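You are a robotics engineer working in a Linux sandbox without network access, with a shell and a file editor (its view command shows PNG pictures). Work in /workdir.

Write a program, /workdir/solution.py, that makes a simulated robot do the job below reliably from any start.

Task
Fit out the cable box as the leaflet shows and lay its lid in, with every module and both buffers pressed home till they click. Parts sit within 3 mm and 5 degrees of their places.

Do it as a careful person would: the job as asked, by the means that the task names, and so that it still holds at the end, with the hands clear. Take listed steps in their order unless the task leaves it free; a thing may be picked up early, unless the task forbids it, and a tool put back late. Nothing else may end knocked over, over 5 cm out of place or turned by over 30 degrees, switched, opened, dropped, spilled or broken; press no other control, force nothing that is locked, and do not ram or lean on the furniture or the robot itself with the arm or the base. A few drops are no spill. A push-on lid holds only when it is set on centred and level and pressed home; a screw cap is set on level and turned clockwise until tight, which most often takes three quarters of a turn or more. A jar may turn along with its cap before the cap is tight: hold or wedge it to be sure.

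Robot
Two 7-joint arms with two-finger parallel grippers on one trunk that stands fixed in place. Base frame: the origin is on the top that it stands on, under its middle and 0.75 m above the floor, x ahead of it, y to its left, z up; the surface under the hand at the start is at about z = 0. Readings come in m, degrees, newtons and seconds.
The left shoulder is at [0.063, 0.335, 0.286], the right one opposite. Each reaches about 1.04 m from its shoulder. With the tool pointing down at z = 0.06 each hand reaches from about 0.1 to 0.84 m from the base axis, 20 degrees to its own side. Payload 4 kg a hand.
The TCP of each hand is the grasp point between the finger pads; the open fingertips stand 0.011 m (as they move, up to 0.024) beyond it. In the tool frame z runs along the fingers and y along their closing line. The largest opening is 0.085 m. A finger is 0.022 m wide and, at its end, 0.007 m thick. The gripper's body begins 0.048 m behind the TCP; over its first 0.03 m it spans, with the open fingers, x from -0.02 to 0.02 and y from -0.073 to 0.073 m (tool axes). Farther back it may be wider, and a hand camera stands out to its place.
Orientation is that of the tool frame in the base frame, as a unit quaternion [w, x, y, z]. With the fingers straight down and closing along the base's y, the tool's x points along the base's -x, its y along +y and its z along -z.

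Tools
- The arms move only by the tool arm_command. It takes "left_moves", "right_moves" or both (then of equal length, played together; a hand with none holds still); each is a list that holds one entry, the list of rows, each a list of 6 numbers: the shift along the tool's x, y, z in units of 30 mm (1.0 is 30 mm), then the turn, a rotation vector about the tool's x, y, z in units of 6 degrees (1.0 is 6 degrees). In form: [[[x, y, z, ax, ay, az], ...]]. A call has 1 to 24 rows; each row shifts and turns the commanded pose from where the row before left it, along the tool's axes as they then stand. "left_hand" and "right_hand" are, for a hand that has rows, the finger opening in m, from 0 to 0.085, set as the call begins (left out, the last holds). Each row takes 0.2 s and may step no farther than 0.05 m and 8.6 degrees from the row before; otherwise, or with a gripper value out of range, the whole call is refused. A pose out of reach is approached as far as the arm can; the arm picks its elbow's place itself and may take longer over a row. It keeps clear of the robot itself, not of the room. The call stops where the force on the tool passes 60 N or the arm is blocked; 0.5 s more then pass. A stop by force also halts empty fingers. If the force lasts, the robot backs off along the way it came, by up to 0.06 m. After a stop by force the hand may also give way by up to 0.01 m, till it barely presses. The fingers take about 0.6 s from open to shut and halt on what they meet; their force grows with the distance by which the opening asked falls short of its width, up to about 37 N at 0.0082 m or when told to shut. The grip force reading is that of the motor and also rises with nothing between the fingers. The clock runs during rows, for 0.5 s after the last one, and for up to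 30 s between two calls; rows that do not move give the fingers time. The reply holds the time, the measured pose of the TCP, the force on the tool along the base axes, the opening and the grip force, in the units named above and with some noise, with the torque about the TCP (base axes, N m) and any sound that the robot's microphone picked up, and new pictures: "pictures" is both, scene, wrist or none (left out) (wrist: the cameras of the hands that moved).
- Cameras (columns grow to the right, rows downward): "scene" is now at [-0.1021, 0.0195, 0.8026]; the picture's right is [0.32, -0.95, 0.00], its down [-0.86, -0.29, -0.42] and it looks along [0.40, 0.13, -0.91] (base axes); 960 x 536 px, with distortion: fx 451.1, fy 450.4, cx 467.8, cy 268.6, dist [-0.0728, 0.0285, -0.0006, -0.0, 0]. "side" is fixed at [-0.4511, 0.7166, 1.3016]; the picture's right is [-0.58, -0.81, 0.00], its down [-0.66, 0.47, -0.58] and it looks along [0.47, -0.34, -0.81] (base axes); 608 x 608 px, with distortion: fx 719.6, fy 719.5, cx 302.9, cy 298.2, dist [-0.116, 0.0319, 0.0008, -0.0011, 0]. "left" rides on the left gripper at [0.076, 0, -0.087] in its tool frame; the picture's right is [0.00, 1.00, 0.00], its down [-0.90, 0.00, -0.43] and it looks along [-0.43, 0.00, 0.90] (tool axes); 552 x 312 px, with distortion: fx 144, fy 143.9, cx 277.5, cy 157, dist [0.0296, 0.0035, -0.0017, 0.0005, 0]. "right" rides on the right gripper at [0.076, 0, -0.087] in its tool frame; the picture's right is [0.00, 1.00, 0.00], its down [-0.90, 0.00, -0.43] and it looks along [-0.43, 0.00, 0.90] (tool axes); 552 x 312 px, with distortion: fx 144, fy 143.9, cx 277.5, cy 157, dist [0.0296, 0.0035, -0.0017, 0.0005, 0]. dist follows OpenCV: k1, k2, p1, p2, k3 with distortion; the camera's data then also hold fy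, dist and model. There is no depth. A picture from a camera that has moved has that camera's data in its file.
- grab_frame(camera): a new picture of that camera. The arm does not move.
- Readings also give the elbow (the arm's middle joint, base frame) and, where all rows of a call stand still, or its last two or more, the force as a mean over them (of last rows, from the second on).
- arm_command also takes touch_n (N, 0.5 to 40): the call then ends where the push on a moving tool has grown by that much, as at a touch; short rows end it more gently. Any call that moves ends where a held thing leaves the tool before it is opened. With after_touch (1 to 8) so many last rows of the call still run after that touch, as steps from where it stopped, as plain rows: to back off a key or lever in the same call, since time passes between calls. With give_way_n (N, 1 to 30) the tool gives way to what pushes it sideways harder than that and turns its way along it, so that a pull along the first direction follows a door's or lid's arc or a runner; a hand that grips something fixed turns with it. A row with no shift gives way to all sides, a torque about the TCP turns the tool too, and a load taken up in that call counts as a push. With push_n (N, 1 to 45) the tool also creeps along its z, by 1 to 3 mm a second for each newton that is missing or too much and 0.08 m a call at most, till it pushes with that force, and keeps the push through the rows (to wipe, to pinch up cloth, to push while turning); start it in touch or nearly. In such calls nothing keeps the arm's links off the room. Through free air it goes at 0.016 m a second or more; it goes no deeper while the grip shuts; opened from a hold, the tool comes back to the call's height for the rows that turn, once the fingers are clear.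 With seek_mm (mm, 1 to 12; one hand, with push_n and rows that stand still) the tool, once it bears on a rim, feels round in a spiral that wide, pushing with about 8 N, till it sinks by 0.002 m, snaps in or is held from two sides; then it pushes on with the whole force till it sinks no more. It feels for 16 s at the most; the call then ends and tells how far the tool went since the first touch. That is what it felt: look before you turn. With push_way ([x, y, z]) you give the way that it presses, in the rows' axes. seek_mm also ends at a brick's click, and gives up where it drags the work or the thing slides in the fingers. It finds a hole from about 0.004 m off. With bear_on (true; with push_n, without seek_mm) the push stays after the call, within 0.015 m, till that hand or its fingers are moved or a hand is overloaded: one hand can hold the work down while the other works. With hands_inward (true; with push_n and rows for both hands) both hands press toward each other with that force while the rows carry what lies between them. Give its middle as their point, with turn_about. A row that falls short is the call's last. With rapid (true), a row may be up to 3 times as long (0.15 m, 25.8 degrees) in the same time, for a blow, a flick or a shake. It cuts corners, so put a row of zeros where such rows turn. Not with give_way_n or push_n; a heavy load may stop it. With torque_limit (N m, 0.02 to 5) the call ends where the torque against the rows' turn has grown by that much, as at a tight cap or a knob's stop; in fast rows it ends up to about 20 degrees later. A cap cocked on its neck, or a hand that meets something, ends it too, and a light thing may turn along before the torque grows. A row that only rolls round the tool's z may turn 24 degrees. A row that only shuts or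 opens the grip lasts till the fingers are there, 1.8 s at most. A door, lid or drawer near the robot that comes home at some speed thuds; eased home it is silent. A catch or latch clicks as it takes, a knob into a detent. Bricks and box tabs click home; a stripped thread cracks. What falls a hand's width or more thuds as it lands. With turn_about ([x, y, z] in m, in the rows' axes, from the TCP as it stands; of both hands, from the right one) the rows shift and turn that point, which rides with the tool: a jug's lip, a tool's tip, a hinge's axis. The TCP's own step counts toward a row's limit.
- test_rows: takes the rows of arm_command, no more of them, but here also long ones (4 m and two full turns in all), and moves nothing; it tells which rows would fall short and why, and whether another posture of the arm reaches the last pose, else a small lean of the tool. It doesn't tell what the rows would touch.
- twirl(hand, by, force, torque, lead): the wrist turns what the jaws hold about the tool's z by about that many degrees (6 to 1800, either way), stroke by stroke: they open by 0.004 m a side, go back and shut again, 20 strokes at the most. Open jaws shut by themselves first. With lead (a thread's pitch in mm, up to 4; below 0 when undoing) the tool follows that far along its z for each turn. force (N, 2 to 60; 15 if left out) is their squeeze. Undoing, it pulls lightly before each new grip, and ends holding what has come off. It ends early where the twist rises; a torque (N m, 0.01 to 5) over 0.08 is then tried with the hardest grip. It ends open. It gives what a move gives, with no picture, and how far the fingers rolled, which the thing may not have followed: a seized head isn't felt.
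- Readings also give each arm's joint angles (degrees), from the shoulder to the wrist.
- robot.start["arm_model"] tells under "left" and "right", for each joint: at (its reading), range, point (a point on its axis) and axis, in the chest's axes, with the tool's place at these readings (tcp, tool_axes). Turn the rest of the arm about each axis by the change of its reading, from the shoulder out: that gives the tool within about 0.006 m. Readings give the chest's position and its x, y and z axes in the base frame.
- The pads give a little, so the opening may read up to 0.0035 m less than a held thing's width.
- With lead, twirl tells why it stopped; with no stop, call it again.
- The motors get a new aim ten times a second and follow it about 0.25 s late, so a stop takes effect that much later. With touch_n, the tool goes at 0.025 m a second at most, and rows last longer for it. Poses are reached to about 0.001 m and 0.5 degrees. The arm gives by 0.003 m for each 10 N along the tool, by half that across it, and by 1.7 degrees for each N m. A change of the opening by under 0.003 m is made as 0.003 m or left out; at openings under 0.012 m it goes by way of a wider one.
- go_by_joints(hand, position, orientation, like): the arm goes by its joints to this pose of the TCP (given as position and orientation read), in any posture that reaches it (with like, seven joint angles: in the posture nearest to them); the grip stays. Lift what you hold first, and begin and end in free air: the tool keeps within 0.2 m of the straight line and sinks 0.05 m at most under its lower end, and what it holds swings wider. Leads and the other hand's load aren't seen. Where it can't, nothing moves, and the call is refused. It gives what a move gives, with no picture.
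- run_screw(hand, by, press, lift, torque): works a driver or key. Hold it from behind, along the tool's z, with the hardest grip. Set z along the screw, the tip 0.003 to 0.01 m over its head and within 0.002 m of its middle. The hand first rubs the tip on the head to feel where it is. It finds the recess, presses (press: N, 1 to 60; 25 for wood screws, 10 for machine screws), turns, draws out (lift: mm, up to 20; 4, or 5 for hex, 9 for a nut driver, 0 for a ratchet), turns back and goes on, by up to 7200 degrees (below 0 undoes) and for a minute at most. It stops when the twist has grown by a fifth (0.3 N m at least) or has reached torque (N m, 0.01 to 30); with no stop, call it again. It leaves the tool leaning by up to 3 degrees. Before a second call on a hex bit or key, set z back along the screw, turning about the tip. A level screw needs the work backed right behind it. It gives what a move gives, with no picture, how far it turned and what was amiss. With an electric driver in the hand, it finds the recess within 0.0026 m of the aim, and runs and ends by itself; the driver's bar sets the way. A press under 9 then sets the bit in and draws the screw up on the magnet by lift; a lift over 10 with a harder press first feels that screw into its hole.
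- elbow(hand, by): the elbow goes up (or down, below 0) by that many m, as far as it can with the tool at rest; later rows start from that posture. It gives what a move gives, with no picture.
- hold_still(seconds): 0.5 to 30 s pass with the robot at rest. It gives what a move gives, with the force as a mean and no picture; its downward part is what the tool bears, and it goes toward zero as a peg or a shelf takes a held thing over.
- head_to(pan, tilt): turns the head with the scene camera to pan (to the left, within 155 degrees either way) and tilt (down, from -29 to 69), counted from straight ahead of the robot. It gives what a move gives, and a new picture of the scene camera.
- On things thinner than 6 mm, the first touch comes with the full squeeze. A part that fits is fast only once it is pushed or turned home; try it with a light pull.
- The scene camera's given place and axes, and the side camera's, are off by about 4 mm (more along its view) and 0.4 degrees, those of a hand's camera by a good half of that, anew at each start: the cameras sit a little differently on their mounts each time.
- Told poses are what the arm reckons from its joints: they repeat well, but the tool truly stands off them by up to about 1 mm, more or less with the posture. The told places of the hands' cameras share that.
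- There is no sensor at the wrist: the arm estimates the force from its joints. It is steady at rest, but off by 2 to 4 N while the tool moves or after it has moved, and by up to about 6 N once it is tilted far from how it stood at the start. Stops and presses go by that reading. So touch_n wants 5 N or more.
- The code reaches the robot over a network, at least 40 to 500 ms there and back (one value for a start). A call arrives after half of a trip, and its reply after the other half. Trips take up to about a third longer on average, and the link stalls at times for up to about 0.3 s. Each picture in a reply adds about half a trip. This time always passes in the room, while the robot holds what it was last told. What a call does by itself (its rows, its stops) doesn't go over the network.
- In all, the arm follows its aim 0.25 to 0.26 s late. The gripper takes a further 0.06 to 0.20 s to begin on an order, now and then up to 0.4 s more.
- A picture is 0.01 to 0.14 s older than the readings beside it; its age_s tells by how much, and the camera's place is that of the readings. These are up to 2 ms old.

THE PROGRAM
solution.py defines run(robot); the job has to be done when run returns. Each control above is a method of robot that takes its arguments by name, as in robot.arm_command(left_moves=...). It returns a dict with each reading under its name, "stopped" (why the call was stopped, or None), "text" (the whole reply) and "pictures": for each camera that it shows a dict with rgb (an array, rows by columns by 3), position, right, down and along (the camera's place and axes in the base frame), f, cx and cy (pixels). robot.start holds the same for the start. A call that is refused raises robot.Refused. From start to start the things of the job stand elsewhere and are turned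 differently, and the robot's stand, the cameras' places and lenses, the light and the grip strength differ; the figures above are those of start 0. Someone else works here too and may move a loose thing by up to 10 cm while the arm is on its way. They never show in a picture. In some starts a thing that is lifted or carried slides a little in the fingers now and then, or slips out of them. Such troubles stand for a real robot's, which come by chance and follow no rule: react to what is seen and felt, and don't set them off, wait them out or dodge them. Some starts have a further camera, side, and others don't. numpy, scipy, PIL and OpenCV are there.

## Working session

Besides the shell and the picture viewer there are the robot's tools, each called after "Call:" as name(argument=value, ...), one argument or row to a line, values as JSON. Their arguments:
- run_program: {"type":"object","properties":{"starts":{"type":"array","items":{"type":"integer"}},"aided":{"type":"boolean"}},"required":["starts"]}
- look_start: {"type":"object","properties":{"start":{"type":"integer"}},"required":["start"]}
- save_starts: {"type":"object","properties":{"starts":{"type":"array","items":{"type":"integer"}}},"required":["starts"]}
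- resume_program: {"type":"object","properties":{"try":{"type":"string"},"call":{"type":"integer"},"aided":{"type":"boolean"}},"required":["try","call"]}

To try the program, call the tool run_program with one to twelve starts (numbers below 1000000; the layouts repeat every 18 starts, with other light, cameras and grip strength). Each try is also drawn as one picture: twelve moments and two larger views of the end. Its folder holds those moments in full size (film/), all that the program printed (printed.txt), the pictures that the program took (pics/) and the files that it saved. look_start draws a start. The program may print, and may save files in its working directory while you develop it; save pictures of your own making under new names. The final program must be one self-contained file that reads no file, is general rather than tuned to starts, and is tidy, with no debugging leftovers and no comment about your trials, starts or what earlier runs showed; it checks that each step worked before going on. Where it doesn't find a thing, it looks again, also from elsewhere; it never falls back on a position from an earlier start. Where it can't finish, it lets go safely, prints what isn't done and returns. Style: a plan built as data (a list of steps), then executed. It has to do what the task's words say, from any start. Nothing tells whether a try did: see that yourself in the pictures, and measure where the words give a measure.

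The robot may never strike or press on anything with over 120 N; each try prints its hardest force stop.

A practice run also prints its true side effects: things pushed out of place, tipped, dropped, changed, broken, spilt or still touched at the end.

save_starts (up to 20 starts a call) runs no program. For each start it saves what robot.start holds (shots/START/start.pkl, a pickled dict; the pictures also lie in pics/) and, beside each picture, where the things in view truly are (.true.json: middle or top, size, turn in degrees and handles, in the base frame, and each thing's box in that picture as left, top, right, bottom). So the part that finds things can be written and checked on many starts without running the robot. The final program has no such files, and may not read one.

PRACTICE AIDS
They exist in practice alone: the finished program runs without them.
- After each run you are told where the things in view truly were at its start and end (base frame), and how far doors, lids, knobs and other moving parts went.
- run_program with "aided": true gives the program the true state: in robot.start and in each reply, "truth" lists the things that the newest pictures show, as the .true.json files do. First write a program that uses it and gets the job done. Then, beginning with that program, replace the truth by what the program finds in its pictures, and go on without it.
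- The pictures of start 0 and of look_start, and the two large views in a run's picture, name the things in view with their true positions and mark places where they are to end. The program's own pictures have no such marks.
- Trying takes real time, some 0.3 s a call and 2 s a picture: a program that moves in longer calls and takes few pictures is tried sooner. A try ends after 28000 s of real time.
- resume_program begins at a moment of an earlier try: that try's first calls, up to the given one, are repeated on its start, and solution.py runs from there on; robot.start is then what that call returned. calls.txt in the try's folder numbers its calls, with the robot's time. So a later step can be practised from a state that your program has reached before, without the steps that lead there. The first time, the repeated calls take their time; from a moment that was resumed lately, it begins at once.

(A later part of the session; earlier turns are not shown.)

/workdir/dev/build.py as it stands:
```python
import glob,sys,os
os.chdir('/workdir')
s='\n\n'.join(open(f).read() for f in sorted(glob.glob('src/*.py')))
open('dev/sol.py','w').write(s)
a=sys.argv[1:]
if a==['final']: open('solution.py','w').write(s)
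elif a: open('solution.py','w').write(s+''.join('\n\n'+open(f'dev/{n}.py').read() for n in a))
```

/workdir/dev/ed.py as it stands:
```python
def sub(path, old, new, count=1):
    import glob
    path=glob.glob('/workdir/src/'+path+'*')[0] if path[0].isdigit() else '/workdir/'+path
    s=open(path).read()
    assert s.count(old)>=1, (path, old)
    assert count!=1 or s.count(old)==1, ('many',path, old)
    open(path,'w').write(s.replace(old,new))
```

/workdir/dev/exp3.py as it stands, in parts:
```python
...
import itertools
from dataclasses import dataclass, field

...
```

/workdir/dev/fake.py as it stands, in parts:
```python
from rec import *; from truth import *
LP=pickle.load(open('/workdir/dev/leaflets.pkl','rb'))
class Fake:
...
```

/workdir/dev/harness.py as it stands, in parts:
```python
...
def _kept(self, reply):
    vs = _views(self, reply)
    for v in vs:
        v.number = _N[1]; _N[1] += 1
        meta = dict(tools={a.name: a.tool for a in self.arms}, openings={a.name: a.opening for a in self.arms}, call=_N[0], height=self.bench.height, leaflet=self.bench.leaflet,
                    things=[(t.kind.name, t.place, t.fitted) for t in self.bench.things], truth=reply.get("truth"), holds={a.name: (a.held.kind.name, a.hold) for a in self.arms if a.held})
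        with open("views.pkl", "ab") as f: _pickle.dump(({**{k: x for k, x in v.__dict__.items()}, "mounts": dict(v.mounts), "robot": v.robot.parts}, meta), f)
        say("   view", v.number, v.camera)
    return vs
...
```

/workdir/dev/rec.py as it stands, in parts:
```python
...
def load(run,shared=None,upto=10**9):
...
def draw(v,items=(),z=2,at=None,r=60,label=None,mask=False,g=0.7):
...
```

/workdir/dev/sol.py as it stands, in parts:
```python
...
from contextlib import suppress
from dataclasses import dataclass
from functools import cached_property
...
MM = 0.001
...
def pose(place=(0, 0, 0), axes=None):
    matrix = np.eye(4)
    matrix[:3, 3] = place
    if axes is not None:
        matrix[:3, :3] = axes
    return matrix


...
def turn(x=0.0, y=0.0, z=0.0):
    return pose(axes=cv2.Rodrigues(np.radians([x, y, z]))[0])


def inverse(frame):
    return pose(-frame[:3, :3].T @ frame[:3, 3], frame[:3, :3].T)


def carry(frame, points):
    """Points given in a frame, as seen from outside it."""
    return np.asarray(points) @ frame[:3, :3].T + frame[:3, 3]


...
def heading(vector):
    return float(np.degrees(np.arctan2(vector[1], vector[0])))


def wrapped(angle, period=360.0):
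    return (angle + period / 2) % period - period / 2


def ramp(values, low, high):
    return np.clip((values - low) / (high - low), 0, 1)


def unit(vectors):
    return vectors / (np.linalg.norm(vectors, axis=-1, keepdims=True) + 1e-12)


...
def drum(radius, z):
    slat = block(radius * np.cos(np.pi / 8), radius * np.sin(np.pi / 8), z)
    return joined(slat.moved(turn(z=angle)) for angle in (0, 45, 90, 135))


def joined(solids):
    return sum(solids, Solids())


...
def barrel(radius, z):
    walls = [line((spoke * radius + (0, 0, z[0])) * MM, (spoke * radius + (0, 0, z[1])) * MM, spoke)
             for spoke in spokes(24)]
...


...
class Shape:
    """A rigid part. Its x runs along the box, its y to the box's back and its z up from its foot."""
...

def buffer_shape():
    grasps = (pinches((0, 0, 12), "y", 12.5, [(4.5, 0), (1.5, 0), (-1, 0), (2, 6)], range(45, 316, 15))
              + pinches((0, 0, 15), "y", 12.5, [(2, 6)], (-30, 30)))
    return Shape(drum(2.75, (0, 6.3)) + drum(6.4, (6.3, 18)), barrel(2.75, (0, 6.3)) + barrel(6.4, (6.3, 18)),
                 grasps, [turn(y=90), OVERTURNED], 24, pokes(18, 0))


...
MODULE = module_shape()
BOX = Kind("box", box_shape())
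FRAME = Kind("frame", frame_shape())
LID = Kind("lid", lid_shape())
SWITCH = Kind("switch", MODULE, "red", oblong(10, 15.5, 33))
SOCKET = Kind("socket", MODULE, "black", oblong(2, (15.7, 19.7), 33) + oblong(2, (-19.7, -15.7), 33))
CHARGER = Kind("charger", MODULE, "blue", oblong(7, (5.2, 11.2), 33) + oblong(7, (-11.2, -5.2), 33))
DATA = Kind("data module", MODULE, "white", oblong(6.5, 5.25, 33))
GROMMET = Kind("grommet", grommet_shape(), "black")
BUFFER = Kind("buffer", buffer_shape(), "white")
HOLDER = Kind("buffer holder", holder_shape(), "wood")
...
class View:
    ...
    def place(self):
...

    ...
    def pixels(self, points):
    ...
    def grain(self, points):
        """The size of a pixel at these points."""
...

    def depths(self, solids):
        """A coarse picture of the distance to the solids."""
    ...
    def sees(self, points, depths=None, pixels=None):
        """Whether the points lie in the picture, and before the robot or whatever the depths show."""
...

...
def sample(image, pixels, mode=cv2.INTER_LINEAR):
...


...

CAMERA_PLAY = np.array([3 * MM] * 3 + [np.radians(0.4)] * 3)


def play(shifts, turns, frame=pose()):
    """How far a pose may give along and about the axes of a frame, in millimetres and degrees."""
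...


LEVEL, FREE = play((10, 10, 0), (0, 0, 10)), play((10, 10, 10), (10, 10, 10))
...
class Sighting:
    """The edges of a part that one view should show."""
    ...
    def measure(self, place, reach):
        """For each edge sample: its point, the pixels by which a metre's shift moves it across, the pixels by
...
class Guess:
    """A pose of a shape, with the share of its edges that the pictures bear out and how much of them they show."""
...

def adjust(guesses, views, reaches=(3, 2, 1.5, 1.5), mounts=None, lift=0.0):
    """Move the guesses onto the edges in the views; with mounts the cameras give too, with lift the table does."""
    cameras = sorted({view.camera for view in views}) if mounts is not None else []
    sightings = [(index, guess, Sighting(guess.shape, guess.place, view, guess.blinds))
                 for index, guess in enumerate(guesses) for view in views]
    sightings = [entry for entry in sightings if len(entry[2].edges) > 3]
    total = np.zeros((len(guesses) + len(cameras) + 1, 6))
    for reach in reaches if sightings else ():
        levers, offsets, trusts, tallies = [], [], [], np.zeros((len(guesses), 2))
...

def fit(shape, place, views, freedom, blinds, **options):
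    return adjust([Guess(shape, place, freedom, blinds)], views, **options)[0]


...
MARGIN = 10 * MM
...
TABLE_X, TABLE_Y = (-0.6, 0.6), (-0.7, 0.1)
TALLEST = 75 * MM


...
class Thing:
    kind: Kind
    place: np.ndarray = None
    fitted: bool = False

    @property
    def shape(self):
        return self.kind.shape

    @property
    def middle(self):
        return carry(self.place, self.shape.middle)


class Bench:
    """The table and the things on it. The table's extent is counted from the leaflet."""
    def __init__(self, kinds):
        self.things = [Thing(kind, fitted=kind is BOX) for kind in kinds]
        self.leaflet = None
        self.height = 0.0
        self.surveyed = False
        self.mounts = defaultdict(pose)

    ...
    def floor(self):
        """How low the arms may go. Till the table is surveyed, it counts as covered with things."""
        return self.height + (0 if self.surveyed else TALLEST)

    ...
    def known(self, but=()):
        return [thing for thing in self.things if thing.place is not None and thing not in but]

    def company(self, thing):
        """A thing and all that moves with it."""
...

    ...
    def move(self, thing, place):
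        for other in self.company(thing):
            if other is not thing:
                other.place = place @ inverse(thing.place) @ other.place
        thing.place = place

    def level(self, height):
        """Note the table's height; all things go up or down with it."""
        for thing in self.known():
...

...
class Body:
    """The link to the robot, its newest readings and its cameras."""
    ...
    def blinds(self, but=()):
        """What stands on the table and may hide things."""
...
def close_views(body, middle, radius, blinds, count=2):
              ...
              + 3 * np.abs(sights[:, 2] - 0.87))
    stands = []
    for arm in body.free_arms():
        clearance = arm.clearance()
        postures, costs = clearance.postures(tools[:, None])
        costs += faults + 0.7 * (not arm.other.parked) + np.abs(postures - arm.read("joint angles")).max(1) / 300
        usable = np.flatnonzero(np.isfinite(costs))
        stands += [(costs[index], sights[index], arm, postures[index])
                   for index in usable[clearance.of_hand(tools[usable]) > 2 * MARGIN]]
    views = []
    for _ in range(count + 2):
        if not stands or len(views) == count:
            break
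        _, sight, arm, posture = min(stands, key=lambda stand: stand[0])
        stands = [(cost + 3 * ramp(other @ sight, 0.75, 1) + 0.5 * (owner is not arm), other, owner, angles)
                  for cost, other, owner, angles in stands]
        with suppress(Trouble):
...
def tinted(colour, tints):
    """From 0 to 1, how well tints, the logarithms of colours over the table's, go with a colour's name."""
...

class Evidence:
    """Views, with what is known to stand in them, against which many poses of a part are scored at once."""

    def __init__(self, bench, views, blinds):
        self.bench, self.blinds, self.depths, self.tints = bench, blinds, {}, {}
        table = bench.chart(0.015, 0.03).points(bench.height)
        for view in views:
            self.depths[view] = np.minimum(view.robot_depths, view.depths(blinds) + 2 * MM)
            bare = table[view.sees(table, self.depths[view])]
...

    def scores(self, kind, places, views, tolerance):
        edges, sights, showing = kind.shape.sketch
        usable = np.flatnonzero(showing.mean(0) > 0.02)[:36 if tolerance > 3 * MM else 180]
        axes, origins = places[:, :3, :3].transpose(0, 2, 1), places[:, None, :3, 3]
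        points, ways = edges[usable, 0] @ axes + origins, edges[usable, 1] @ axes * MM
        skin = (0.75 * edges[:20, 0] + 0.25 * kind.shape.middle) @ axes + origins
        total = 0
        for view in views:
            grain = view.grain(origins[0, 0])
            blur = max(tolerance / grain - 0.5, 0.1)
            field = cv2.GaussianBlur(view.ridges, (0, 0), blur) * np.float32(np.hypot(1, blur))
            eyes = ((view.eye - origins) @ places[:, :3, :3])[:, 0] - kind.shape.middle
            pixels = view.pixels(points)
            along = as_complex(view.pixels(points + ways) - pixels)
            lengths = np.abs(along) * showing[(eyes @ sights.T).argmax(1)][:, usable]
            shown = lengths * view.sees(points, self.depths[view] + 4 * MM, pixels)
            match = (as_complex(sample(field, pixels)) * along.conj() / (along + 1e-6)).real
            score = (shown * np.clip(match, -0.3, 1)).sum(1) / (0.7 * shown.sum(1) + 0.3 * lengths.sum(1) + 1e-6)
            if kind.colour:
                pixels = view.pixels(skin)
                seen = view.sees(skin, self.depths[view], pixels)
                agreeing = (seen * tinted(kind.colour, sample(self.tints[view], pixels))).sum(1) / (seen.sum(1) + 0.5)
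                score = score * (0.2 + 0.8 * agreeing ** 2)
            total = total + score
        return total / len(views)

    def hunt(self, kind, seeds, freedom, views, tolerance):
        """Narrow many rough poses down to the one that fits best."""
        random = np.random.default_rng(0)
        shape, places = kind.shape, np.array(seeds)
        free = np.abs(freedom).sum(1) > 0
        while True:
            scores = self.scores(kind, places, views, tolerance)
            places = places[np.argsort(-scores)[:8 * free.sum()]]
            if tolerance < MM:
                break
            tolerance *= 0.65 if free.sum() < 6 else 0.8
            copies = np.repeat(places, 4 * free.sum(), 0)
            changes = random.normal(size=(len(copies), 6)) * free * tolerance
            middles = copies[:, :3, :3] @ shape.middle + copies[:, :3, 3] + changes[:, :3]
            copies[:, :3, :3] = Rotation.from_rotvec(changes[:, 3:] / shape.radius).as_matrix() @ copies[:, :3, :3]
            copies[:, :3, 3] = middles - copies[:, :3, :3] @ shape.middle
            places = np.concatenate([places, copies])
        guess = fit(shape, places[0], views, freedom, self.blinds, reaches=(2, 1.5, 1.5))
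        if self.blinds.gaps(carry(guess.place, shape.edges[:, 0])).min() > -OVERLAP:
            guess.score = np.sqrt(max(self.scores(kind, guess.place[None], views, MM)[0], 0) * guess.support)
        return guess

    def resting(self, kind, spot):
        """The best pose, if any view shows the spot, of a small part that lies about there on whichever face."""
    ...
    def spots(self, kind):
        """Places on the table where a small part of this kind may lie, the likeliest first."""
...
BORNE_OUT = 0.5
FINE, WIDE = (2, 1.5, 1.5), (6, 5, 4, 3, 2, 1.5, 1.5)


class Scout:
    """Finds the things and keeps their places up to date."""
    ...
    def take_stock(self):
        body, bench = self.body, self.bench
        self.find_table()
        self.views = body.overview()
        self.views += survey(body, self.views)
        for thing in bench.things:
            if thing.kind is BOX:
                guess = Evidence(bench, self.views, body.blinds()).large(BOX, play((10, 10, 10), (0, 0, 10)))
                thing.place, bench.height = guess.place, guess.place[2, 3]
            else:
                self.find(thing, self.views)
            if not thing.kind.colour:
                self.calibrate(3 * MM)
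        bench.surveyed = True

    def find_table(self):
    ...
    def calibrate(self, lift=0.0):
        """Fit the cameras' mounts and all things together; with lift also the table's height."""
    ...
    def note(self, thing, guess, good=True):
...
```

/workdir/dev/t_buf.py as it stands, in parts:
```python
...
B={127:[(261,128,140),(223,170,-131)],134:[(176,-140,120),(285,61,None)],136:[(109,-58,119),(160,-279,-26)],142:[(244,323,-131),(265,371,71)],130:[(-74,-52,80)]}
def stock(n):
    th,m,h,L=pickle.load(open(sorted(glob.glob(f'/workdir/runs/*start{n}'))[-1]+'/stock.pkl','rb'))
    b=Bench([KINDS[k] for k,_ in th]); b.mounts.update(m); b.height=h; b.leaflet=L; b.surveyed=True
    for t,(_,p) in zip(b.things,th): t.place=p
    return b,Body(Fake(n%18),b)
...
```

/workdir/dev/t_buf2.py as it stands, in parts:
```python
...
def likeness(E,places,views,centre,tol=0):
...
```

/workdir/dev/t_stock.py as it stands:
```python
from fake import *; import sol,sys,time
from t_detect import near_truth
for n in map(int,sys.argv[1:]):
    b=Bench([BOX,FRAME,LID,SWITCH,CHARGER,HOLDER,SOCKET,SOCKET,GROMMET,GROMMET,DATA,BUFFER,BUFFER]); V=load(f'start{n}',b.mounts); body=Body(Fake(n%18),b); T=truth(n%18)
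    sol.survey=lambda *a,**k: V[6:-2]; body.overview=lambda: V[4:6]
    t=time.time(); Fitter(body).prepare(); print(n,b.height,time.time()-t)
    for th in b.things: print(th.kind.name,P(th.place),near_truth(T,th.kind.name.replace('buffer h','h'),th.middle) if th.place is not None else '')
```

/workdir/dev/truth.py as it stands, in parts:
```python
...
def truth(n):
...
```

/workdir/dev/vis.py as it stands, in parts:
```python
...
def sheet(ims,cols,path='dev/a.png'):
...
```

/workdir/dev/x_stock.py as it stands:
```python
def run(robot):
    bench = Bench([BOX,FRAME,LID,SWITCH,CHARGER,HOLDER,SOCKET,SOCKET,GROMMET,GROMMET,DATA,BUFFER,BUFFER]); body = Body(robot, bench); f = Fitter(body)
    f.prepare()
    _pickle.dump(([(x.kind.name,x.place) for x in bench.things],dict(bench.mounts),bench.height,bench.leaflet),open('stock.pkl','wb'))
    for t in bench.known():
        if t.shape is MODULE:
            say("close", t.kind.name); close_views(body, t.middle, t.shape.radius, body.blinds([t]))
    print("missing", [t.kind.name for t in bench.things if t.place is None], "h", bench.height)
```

```bash
cd /workdir && python - <<'EOF'
import sys; sys.path.insert(0,'/workdir/dev')
from ed import sub
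sub('25','''def buffer_shape():''','''BUFFER_DRUMS = ((2.75, (0, 6.3)), (6.4, (6.3, 18)))


def buffer_shape():''')
sub('25','''    return Shape(drum(2.75, (0, 6.3)) + drum(6.4, (6.3, 18)), barrel(2.75, (0, 6.3)) + barrel(6.4, (6.3, 18)),
''','''    return Shape(joined(drum(*size) for size in BUFFER_DRUMS), sum((barrel(*size) for size in BUFFER_DRUMS), []),
''')
sub('62','''class Evidence:''','''def buffer_shades(places, points, sight):
    """How bright a buffer and its shadow look, in each of many poses, along parallel sights through points."""
    axes, offsets = places[:, None, :3, 2].astype("f"), (points - places[:, None, :3, 3]).astype("f")
    rise, along = axes @ sight.astype("f") + 1e-6, np.einsum("nij,nij->ni", offsets, axes)
    across, run = offsets - along[..., None] * axes, sight.astype("f") - rise[..., None] * axes
    pace = (run ** 2).sum(2) + 1e-6
    passing = -np.einsum("nij,nij->ni", across, run) / pace
    miss = np.einsum("nij,nij->ni", across, across) - passing ** 2 * pace
    offsets -= axes * 12 * MM
    ground = offsets - sight.astype("f") * (offsets[..., 2:] + 6 * MM) / np.float32(sight[2])
    shades = 1 - 0.4 * np.minimum((7.5 * MM) ** 2 / np.einsum("nij,nij->ni", ground, ground), 1)
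    nearest = np.full(shades.shape, np.inf, "f")
    for radius, (low, high) in BUFFER_DRUMS:
        chord = np.sqrt(np.maximum((radius * MM) ** 2 - miss, 0) / pace)
        middle, span = ((low + high) / 2 * MM - along) / rise, (high - low) / 2 * MM / np.abs(rise)
        enter = np.maximum(passing - chord, middle - span)
        hit = enter < np.minimum(np.minimum(passing + chord, middle + span), nearest)
        upward = np.where(enter > middle - span, (across[..., 2] + enter * run[..., 2]) / (radius * MM),
                          -np.sign(rise) * axes[..., 2])
        shades, nearest = np.where(hit, 0.75 + 0.4 * np.clip(upward, -1, 1), shades), np.where(hit, enter, nearest)
    return np.log(shades)


class Evidence:''')
sub('62','''    def scores(self, kind, places, views, tolerance):
''','''    def likeness(self, places, view):
        """How well a view agrees with the shades of a buffer, which is too small to be told by its edges."""
        def detail(patches):
            return unit(((patches - ndimage.gaussian_filter(patches, 2, axes=(-2, -1))) * window).reshape(-1, window.size))

        middle = (places[:, :3, :3] @ BUFFER.shape.middle + places[:, :3, 3]).mean(0)
        sight, steps = unit(middle - view.eye), np.arange(-14, 15) * MM
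        side = unit(np.cross(sight, view.place[:3, 1]))
        points = middle + steps[:, None, None] * side + steps[:, None] * np.cross(sight, side)
        window = (view.sees(points, self.depths[view] + 4 * MM)
                  * np.exp(-(np.hypot(steps[:, None], steps) / (13 * MM)) ** 4))
        seen = sample(self.tints[view], view.pixels(points), cv2.INTER_CUBIC).mean(2)
        drawn = buffer_shades(places, points.reshape(-1, 3), sight).reshape(-1, *window.shape)
        drawn = ndimage.gaussian_filter(drawn, view.grain(middle) / MM, axes=(1, 2))
        return detail(drawn) @ detail(np.maximum(seen, np.median(seen) - 0.6))[0]

    def scores(self, kind, places, views, tolerance):
        """From 0 to 1, how well the views bear out each pose, by edges within a tolerance and by colour."""
        if kind is BUFFER:
            return 0.85 * np.maximum(np.mean([self.likeness(places, view) for view in views], 0), 0) ** 1.5
''')
sub('62','''            if tolerance < MM:
                break''','''            if tolerance < min(MM, shape.radius / 30):
                break''')
sub('62','''        guess = fit(shape, places[0], views, freedom, self.blinds, reaches=(2, 1.5, 1.5))
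        if''','''        guess = (Guess(shape, places[0], freedom, self.blinds, scores.max()) if kind is BUFFER
                 else fit(shape, places[0], views, freedom, self.blinds, FINE))
        if''')
sub('35','''def fit(shape, place, views, freedom, blinds, **options):
    return adjust([Guess(shape, place, freedom, blinds)], views, **options)[0]''','''def fit(shape, place, views, freedom, blinds, reaches):
    return adjust([Guess(shape, place, freedom, blinds)], views, reaches)[0]''')
sub('35','reaches=(3, 2, 1.5, 1.5), mounts','reaches, mounts')
sub('35','''CAMERA_PLAY = np.array([3 * MM] * 3 + [np.radians(0.4)] * 3)
''','''CAMERA_PLAY = np.array([3 * MM] * 3 + [np.radians(0.4)] * 3)
# How many pixels off an edge is looked for, round by round.
FINE, WIDE = (2, 1.5, 1.5), (6, 5, 4, 3, 2, 1.5, 1.5)
''')
sub('64','FINE, WIDE = (2, 1.5, 1.5), (6, 5, 4, 3, 2, 1.5, 1.5)\n','')
# found flag
sub('52','''    place: np.ndarray = None
    fitted: bool = False''','''    place: np.ndarray = field(default_factory=pose)
    found: bool = False
    fitted: bool = False''')
sub('10','import dataclass','import dataclass, field')
sub('52','TALLEST = 75 * MM\n','')
sub('52','        self.surveyed = False\n','')
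sub('52','''        """How low the arms may go. Till the table is surveyed, it counts as covered with things."""
        return self.height + (0 if self.surveyed else TALLEST)''','''        """How low the arms may go: a thing that is not found may stand anywhere."""
        return self.height + 2.5 * max((thing.shape.middle[2] for thing in self.things if not thing.found), default=0)''')
sub('52','if thing.place is not None and thing not in but','if thing.found and thing not in but')
sub('52','''        for other in self.company(thing):
            if other is not thing:
                other.place = place @ inverse(thing.place) @ other.place
        thing.place = place
''','''        change = place @ inverse(thing.place)
        for other in self.company(thing):
            other.place, other.found = place if other is thing else change @ other.place, True

    def lose(self, thing):
        for other in self.company(thing):
            other.found = False
''')
sub('64','        bench.surveyed = True\n','')
sub('64','''                thing.place, bench.height = guess.place, guess.place[2, 3]''','''                self.note(thing, guess)''')
sub('60','> 2 * MARGIN]','> 1.2 * MARGIN]')
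sub('dev/t_buf.py','t.place=p','t.place=pose() if p is None else p; t.found=p is not None')
sub('dev/x_stock.py','(x.kind.name,x.place)','(x.kind.name,x.place if x.found else None)')
sub('dev/x_stock.py','if t.place is None','if not t.found')
sub('dev/harness.py','(t.kind.name, t.place, t.fitted)','(t.kind.name, t.place if t.found else None, t.fitted)')
EOF
python dev/build.py; cd dev; python t_stock.py 108 111 112 113 109 | grep -v "^\(box\|frame\|lid\|sw\|ch\|so\|gr\|da\|buffer h\)"
cat > t_marks.py <<'EOF'
from t_buf import *
TY={127:{'sw':45,(84,-86):29,'ch':-88,'da':-152},134:{'sw':139,(162,-210):-90,(145,-318):107,'ch':105,'da':-149},136:{'sw':-135,(431,-334):-135,(407,-481):-36,'ch':-42,'da':42},142:{'sw':-138,(112,-251):174,(113,-70):105,'ch':-16,'da':-117},130:{'sw':90,(571,-589):-47,(432,-526):-153,'ch':28,'da':-40}}
def mcases():
  for n in TY:
    b,body=stock(n); V=load(f'start{n}',b.mounts)[-10:]
    for i,t in enumerate([t for t in b.known() if t.shape is MODULE]):
        y=TY[n].get(t.kind.name[:2],next((v for k,v in TY[n].items() if not isinstance(k,str) and np.hypot(*(t.place[:2,3]*1000-k))<9),None))
        if y is None: continue
        pl=t.place if abs(wrapped(heading(t.place[:,0])-y,180))<45 else t.place@turn(z=90)
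        yield n,b,body,t,pl,V[2*i:2*i+2]
if __name__=='__main__':
    ims=defaultdict(list)
    for n,b,body,t,pl,vs in mcases():
        ims[t.kind.name].append(draw(vs[0],[(Shape(MODULE.solids,t.kind.marks),pl)],at=t.middle,r=32,z=3,label=n,g=.55))
    vis.sheet(sum([v[:5] for v in ims.values()],[]),5,'a.png')
EOF
python t_marks.py
```

```text
108 -0.008622416446334207 39.737454891204834
buffer (111.3 148.9 -2.7 | yaw 179.8 tilt 90.0) [0, 0, -9] yaw -175.0
buffer (0.0 0.0 0.0 | yaw 0.0 tilt 0.0) [-102, -149, 3] yaw -175.0
111 -0.007623714094078235 36.05639123916626
buffer (-48.4 204.4 -1.7 | yaw -160.4 tilt 90.0) [0, 0, 1] yaw -157.0
buffer (0.0 0.0 0.0 | yaw 0.0 tilt 0.0) [27, -129, 12] yaw 168.0
112 -0.008480145488152298 32.25114822387695
buffer (-79.8 320.0 -2.6 | yaw -155.8 tilt 90.0) [-14, 368, -1] yaw 80.0
buffer (0.0 0.0 0.0 | yaw 0.0 tilt 0.0) [74, 52, 11] yaw 80.0
113 -0.007614547582673988 18.36443543434143
buffer (103.5 -106.4 -1.7 | yaw 87.5 tilt 90.0) [0, 0, -2] yaw 91.0
buffer (51.2 -99.0 -1.7 | yaw 128.7 tilt 90.0) [0, -1, -2] yaw 128.0
109 -0.008600080085054765 18.660416841506958
buffer (269.4 120.7 -2.7 | yaw 136.3 tilt 90.0) 
buffer (230.7 178.0 -2.7 | yaw -128.2 tilt 90.0) 
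```

View /workdir/dev/a.png

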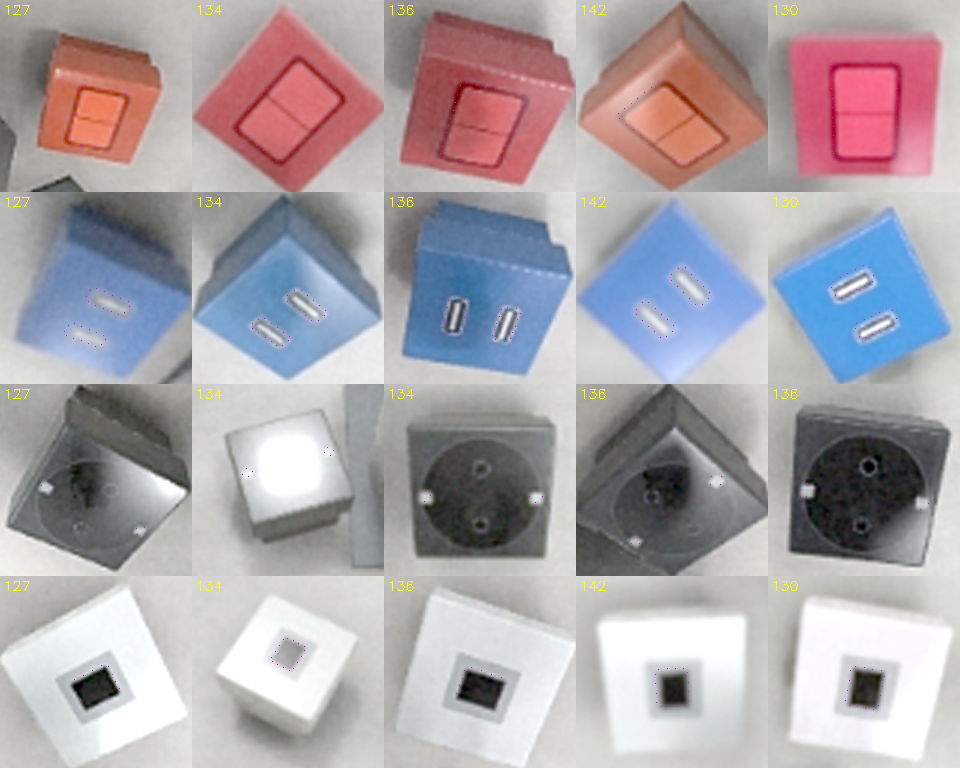

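```bash
cd /workdir/dev; cat > t_marks2.py <<'EOF'
from t_marks import *
R=defaultdict(list)
for n,b,body,t,pl,vs in mcases():
    bl=body.blinds([t]); g=fit(MODULE,pl,vs,LEVEL,bl,FINE); E=Evidence(b,vs,bl); sc=E.hunt(t.kind,[pl],LEVEL,E.views,2*MM).score
    gf=fit(MODULE,pl,vs,FREE,bl,FINE)
    M=Shape(MODULE.solids,t.kind.marks)
    def a(p):
        m=[Sighting(M,p,v,bl).measure(p,2) for v in vs]
        return np.mean([np.mean(x[4]*np.exp(-(x[2]/.7)**2)) for x in m])
    def c(p): return fit(M,p,vs,play((1,1,0),(0,0,0)),bl,FINE).support
    def d(p):
        p=fit(M,p,vs,play((.5,.5,0),(0,0,0)),bl,FINE).place; return a(p)
    q=g.place@turn(z=90)
    R[t.kind.name].append('%d sup %.2f sc %.2f z%.1f| %.2f %.2f | %.2f %.2f | %.2f %.2f'%(n,g.support,sc,(gf.place[2,3]-b.height)*1000,a(g.place),a(q),c(g.place),c(q),d(g.place),d(q)))
for k in R: print(k); print('\n'.join(R[k]))
EOF
python t_marks2.py
```

```text
switch
127 sup 0.90 sc 0.72 z-0.4| 0.32 0.09 | 0.84 0.14 | 0.46 0.09
134 sup 0.93 sc 0.73 z-0.1| 0.30 0.03 | 0.78 0.05 | 0.31 0.03
136 sup 0.95 sc 0.75 z0.2| 0.33 0.04 | 0.80 0.06 | 0.73 0.04
142 sup 0.80 sc 0.57 z0.0| 0.36 0.12 | 0.82 0.16 | 0.46 0.10
130 sup 0.86 sc 0.69 z-0.2| 0.25 0.09 | 0.92 0.10 | 0.66 0.07
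charger
127 sup 0.71 sc 0.51 z-0.3| 0.27 0.10 | 0.52 0.13 | 0.29 0.10
134 sup 0.89 sc 0.64 z-0.0| 0.33 0.14 | 0.80 0.28 | 0.39 0.14
136 sup 0.95 sc 0.73 z0.2| 0.46 0.14 | 0.77 0.26 | 0.48 0.14
142 sup 0.86 sc 0.73 z-0.7| 0.22 0.10 | 0.37 0.10 | 0.25 0.08
130 sup 0.70 sc 0.59 z1.7| 0.44 0.16 | 0.76 0.26 | 0.44 0.18
socket
127 sup 0.78 sc 0.59 z-0.8| 0.86 0.03 | 0.92 0.15 | 0.88 0.05
134 sup 0.79 sc 0.46 z0.4| 0.65 0.05 | 0.81 0.09 | 0.72 0.05
134 sup 0.88 sc 0.64 z-0.5| 0.79 0.00 | 0.91 0.01 | 0.83 0.00
136 sup 0.74 sc 0.56 z-0.3| 0.84 0.00 | 0.93 0.04 | 0.85 0.00
136 sup 0.93 sc 0.75 z-0.4| 0.81 0.01 | 0.91 0.21 | 0.82 0.03
142 sup 0.80 sc 0.50 z0.3| 0.55 0.08 | 0.64 0.28 | 0.54 0.11
142 sup 0.77 sc 0.62 z0.1| 0.45 0.00 | 0.78 0.03 | 0.63 0.00
130 sup 0.89 sc 0.53 z0.4| 0.53 0.27 | 0.77 0.37 | 0.57 0.30
130 sup 0.87 sc 0.69 z-1.0| 0.71 0.04 | 0.94 0.09 | 0.85 0.03
data module
127 sup 0.94 sc 0.77 z0.2| 0.68 0.15 | 0.91 0.55 | 0.69 0.18
134 sup 0.92 sc 0.73 z-0.0| 0.83 0.20 | 0.96 0.51 | 0.88 0.21
136 sup 0.86 sc 0.68 z-0.1| 0.74 0.13 | 0.94 0.43 | 0.77 0.17
142 sup 0.85 sc 0.75 z0.6| 0.57 0.13 | 0.75 0.58 | 0.61 0.18
130 sup 0.76 sc 0.64 z0.5| 0.56 0.20 | 0.76 0.50 | 0.58 0.21
```

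```bash
cd /workdir/dev; cat > t_buf4.py <<'EOF'
from t_buf import *; import sys,sol
ims=[]
for n in map(int,sys.argv[1:]):
    if n<120:
        b=Bench([BOX,FRAME,LID,SWITCH,CHARGER,HOLDER,SOCKET,SOCKET,GROMMET,GROMMET,DATA]); V=load(f'start{n}',b.mounts); body=Body(Fake(n%18),b)
        sol.survey=lambda *a,**k: V[6:-2]; body.overview=lambda: V[4:6]; s=Scout(body); s.take_stock(); b.level(truth(n%18)[0]['foot_top_z'][0]); s.calibrate(); V=s.views
    else:
        b,body=stock(n); V=[v for v in load(f'start{n}',b.mounts) if v.meta['call']>0 and v.meta['things'][0][1] is None]
    E=Evidence(b,V,body.blinds([t for t in b.things if t.kind is BUFFER])); gs=[]
    for i,s in enumerate(E.spots(BUFFER)[:10]): gs+=[(g,i) for g in E.resting(BUFFER,s)]
    gs.sort(key=lambda g:-g[0].score)
    print(n,len(V),' '.join('%.2f#%d(%.0f,%.0f)'%(g.score,i,*carry(g.place,BUFFER.shape.middle)[:2]*1000) for g,i in gs[:4]))
    for g,i in gs[:3]:
        p=carry(g.place,BUFFER.shape.middle); vs=E.nearest(p,2)
        ims+=[draw(v,at=p,r=20,z=4,g=1,label='%d %.2f'%(n,g.score)) for v in (vs*2)[:2]]
vis.sheet(ims,6,'a.png')
EOF
python t_buf4.py 108 111 112 130 134 136 142
```

```text
108 16 0.61#1(102,149) 0.21#7(147,-58) 0.21#8(242,-61) 0.19#5(-60,10)
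111 16 0.69#1(-56,201) 0.43#0(-31,124) 0.23#7(146,330) 0.21#5(805,-389)
112 14 0.39#4(-76,-51) 0.28#1(-84,308) 0.21#0(66,-53) 0.19#9(-122,287)
130 14 0.57#0(65,-50) 0.51#2(-74,-54) 0.21#7(550,-624) 0.16#4(181,-186)
134 14 0.67#5(283,60) 0.66#0(175,-140) 0.30#3(-117,363) 0.14#2(418,-493)
136 14 0.60#0(109,-59) 0.40#4(166,-282) 0.21#8(40,-253) 0.21#2(-88,25)
142 14 0.56#1(244,322) 0.33#0(264,373) 0.18#8(208,-126) 0.18#9(128,-110)
```

View /workdir/dev/a.png

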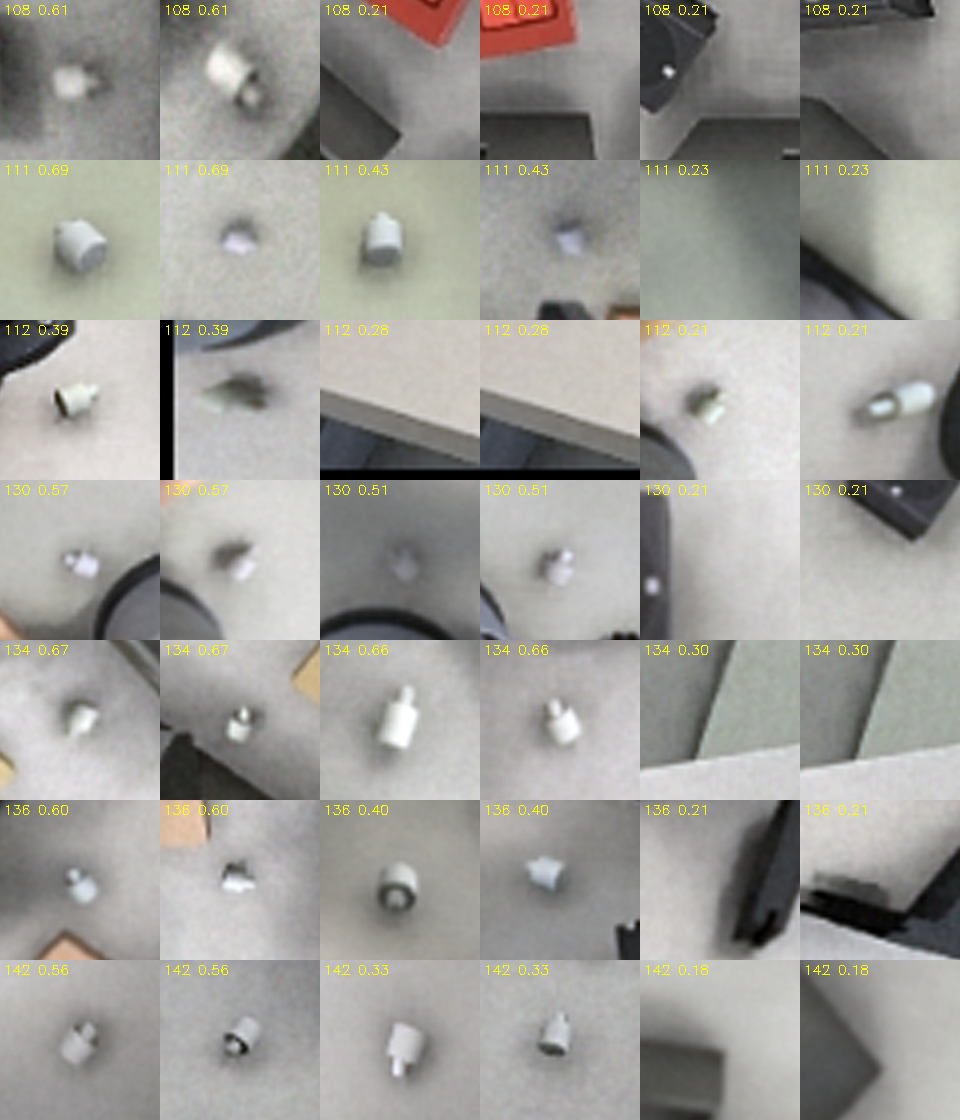

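```bash
cd /workdir/dev; cat > t_buf5.py <<'EOF'
from t_buf import *; import sys,sol
for n,x,y in ((108,183,325),(111,-27,129),(112,65,-50),(136,160,-279),(142,265,371)):
    if n<120:
        b=Bench([BOX,FRAME,LID,SWITCH,CHARGER,HOLDER,SOCKET,SOCKET,GROMMET,GROMMET,DATA]); V=load(f'start{n}',b.mounts); body=Body(Fake(n%18),b)
        sol.survey=lambda *a,**k: V[6:-2]; body.overview=lambda: V[4:6]; s=Scout(body); s.take_stock(); b.level(truth(n%18)[0]['foot_top_z'][0]); s.calibrate(); V=s.views
    else:
        b,body=stock(n); V=[v for v in load(f'start{n}',b.mounts) if v.meta['call']>0 and v.meta['things'][0][1] is None]
    E=Evidence(b,V,body.blinds([t for t in b.things if t.kind is BUFFER])); p=np.array([x/1e3,y/1e3,b.height+.007])
    S=E.spots(BUFFER); d=np.linalg.norm(S-p,axis=1); print(n,'spot',d.argmin(),((S[d.argmin()]-p)*1000).round(), 'from truth',[round(g.score,2) for g in E.resting(BUFFER,p)])
    for v in E.nearest(p,4):
        seeds=[pose((p[0]+i*.0024,p[1]+j*.0024,b.height))@turn(z=a)@BUFFER.shape.rests[0] for i in range(-2,3) for j in range(-2,3) for a in range(0,360,15)]
        g=E.hunt(BUFFER,seeds,LEVEL,[v],1.5*MM)
        print('   ',v.number,v.camera,'grain %.1f'%(v.grain(p)*1e3),'%.2f'%g.score,((carry(g.place,BUFFER.shape.middle)-p)[:2]*1000).round(1),round(heading(g.place[:,2])))
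EOF
python t_buf5.py
```

```text
108 spot 15 [-10.   6.   1.] from truth [np.float64(0.54)]
    16 right grain 2.0 0.63 [-0.5 -1.1] 162
    17 right grain 2.2 0.52 [-0.4  0.2] 160
    7 left grain 2.8 0.57 [-0.4 -0.3] 132
111 spot 0 [-12.   1.   1.] from truth [np.float64(0.67)]
    4 scene grain 1.4 0.69 [-1.  -0.2] 167
    8 left grain 2.3 0.72 [-0.7 -1.8] 161
    9 left grain 2.3 0.65 [-1.  -0.8] 171
    10 left grain 2.4 0.65 [-2.1 -5. ] 66
112 spot 0 [10. -3.  1.] from truth [np.float64(0.51)]
    15 right grain 2.3 0.66 [-1.6 -1.1] 159
    6 left grain 2.6 0.47 [-1.1  1.5] 153
    13 right grain 3.0 0.56 [-2.1  1.2] 155
    11 right grain 3.7 0.25 [0.3 1.3] 154
136 spot 4 [11. -3.  1.] from truth [np.float64(0.67)]
    4 scene grain 1.4 0.64 [ 0.5 -0.6] -35
    5 side grain 1.7 0.69 [-0.7  0.2] -29
    6 left grain 2.3 0.75 [ 0.2 -1. ] -22
    11 right grain 2.7 0.56 [-0.  -0.5] -29
142 spot 0 [4. 6. 1.] from truth [np.float64(0.6)]
    17 right grain 1.7 0.70 [-0.3 -1.5] 70
    5 side grain 1.7 0.55 [-0.7 -1.5] 73
    16 right grain 2.1 0.62 [-0.3 -0.8] 76
    4 scene grain 2.5 0.64 [-0.4 -2.1] 81
```

```bash
cd /workdir && python - <<'EOF'
import sys; sys.path.insert(0,'/workdir/dev')
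from ed import sub
sub('62','''            alone = cv2.erode((seen * tinted("white", tints)).astype("f"), near) if kind is BUFFER else 1
            return alone * ramp(cv2.dilate(grey, near) - cv2.erode(grey, near), 0.08, 0.35)
''','''            if kind is BUFFER:
                return ramp(grey - cv2.morphologyEx(grey, cv2.MORPH_OPEN, np.ones((7, 7), np.uint8)), 0.04, 0.3)
            return ramp(cv2.dilate(grey, near) - cv2.erode(grey, near), 0.08, 0.35)
''')
sub('62','''        window = (view.sees(points, self.depths[view] + 4 * MM)
                  * np.exp(-(np.hypot(steps[:, None], steps) / (13 * MM)) ** 4))
''','''        whole = np.exp(-(np.hypot(steps[:, None], steps) / (13 * MM)) ** 4)
        window = whole * view.sees(points, self.depths[view] + 4 * MM)
''')
sub('62','''        return detail(drawn) @ detail(np.maximum(seen, np.median(seen) - 0.6))[0]''','''        return detail(drawn) @ detail(np.maximum(seen, np.median(seen) - 0.6))[0] * ramp(window.sum() / whole.sum(), 0, 0.7)''')
EOF
python dev/build.py; cd dev; cat > t_buf6.py <<'EOF'
from t_buf import *; import sys,sol,os
B.update({108:[(102,149,0),(183,325,0)],111:[(-56,201,0),(-27,129,0)],112:[(65,-50,0),(-74,-52,0)],113:[(103,-97,0),(45,-91,0)],130:[(65,-50,0),(-74,-52,0)]})
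def ev(n):
    if n<120:
        d=glob.glob(f'/workdir/runs/*start{n}')[-1]
        if not os.path.exists(d+'/stock.pkl'):
            b=Bench([BOX,FRAME,LID,SWITCH,CHARGER,HOLDER,SOCKET,SOCKET,GROMMET,GROMMET,DATA]); V=load(f'start{n}',b.mounts); body=Body(Fake(n%18),b)
            sol.survey=lambda *a,**k: V[6:-2]; body.overview=lambda: V[4:6]; s=Scout(body); s.take_stock(); b.level(truth(n%18)[0]['foot_top_z'][0]); s.calibrate()
            pickle.dump(([(x.kind.name,x.place) for x in b.things],dict(b.mounts),b.height,b.leaflet),open(d+'/stock.pkl','wb'))
        b,body=stock(n); V=load(f'start{n}',b.mounts)[4:-2]
    else:
        b,body=stock(n); V=[v for v in load(f'start{n}',b.mounts) if v.meta['call']>0 and v.meta['things'][0][1] is None]
    return b,Evidence(b,V,body.blinds([t for t in b.things if t.kind is BUFFER]))
if __name__=='__main__':
  for n in B:
    b,E=ev(n); S=E.spots(BUFFER); o=[]; sc=[(E.resting(BUFFER,s)+[Guess(0,0,0,0)])[0].score for s in S[:8]]
    for x,y,_ in B[n]:
        p=np.array([x/1e3,y/1e3,b.height+.007]); i=np.linalg.norm(S-p,axis=1).argmin(); o.append('#%d %s %.2f'%(i,((S[i]-p)[:2]*1000).round(),sc[i] if i<8 else 0))
        if i<8: sc[i]=0
    print(n,len(S),*o,'false %.2f'%max(sc))
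EOF
python t_buf6.py
```

```text
127 50 #1 [-3. -1.] 0.67 #3 [-4. -4.] 0.63 false 0.22
134 29 #2 [-5.  1.] 0.66 #0 [-2. -5.] 0.71 false 0.26
136 32 #4 [-3. -0.] 0.61 #3 [-2.  1.] 0.67 false 0.16
142 23 #1 [-3. -5.] 0.56 #2 [0. 1.] 0.60 false 0.28
130 27 #3 [-4. -0.] 0.57 #6 [-2.  3.] 0.49 false 0.30
108 46 #0 [-4.  0.] 0.65 #1 [-4. -0.] 0.54 false 0.20
111 43 #4 [-2. -1.] 0.69 #5 [-2. -2.] 0.66 false 0.14
112 33 #3 [-10.   7.] 0.51 #8 [0. 1.] 0.00 false 0.30
113 40 #0 [-0. -4.] 0.64 #4 [-3.  1.] 0.65 false 0.23
```

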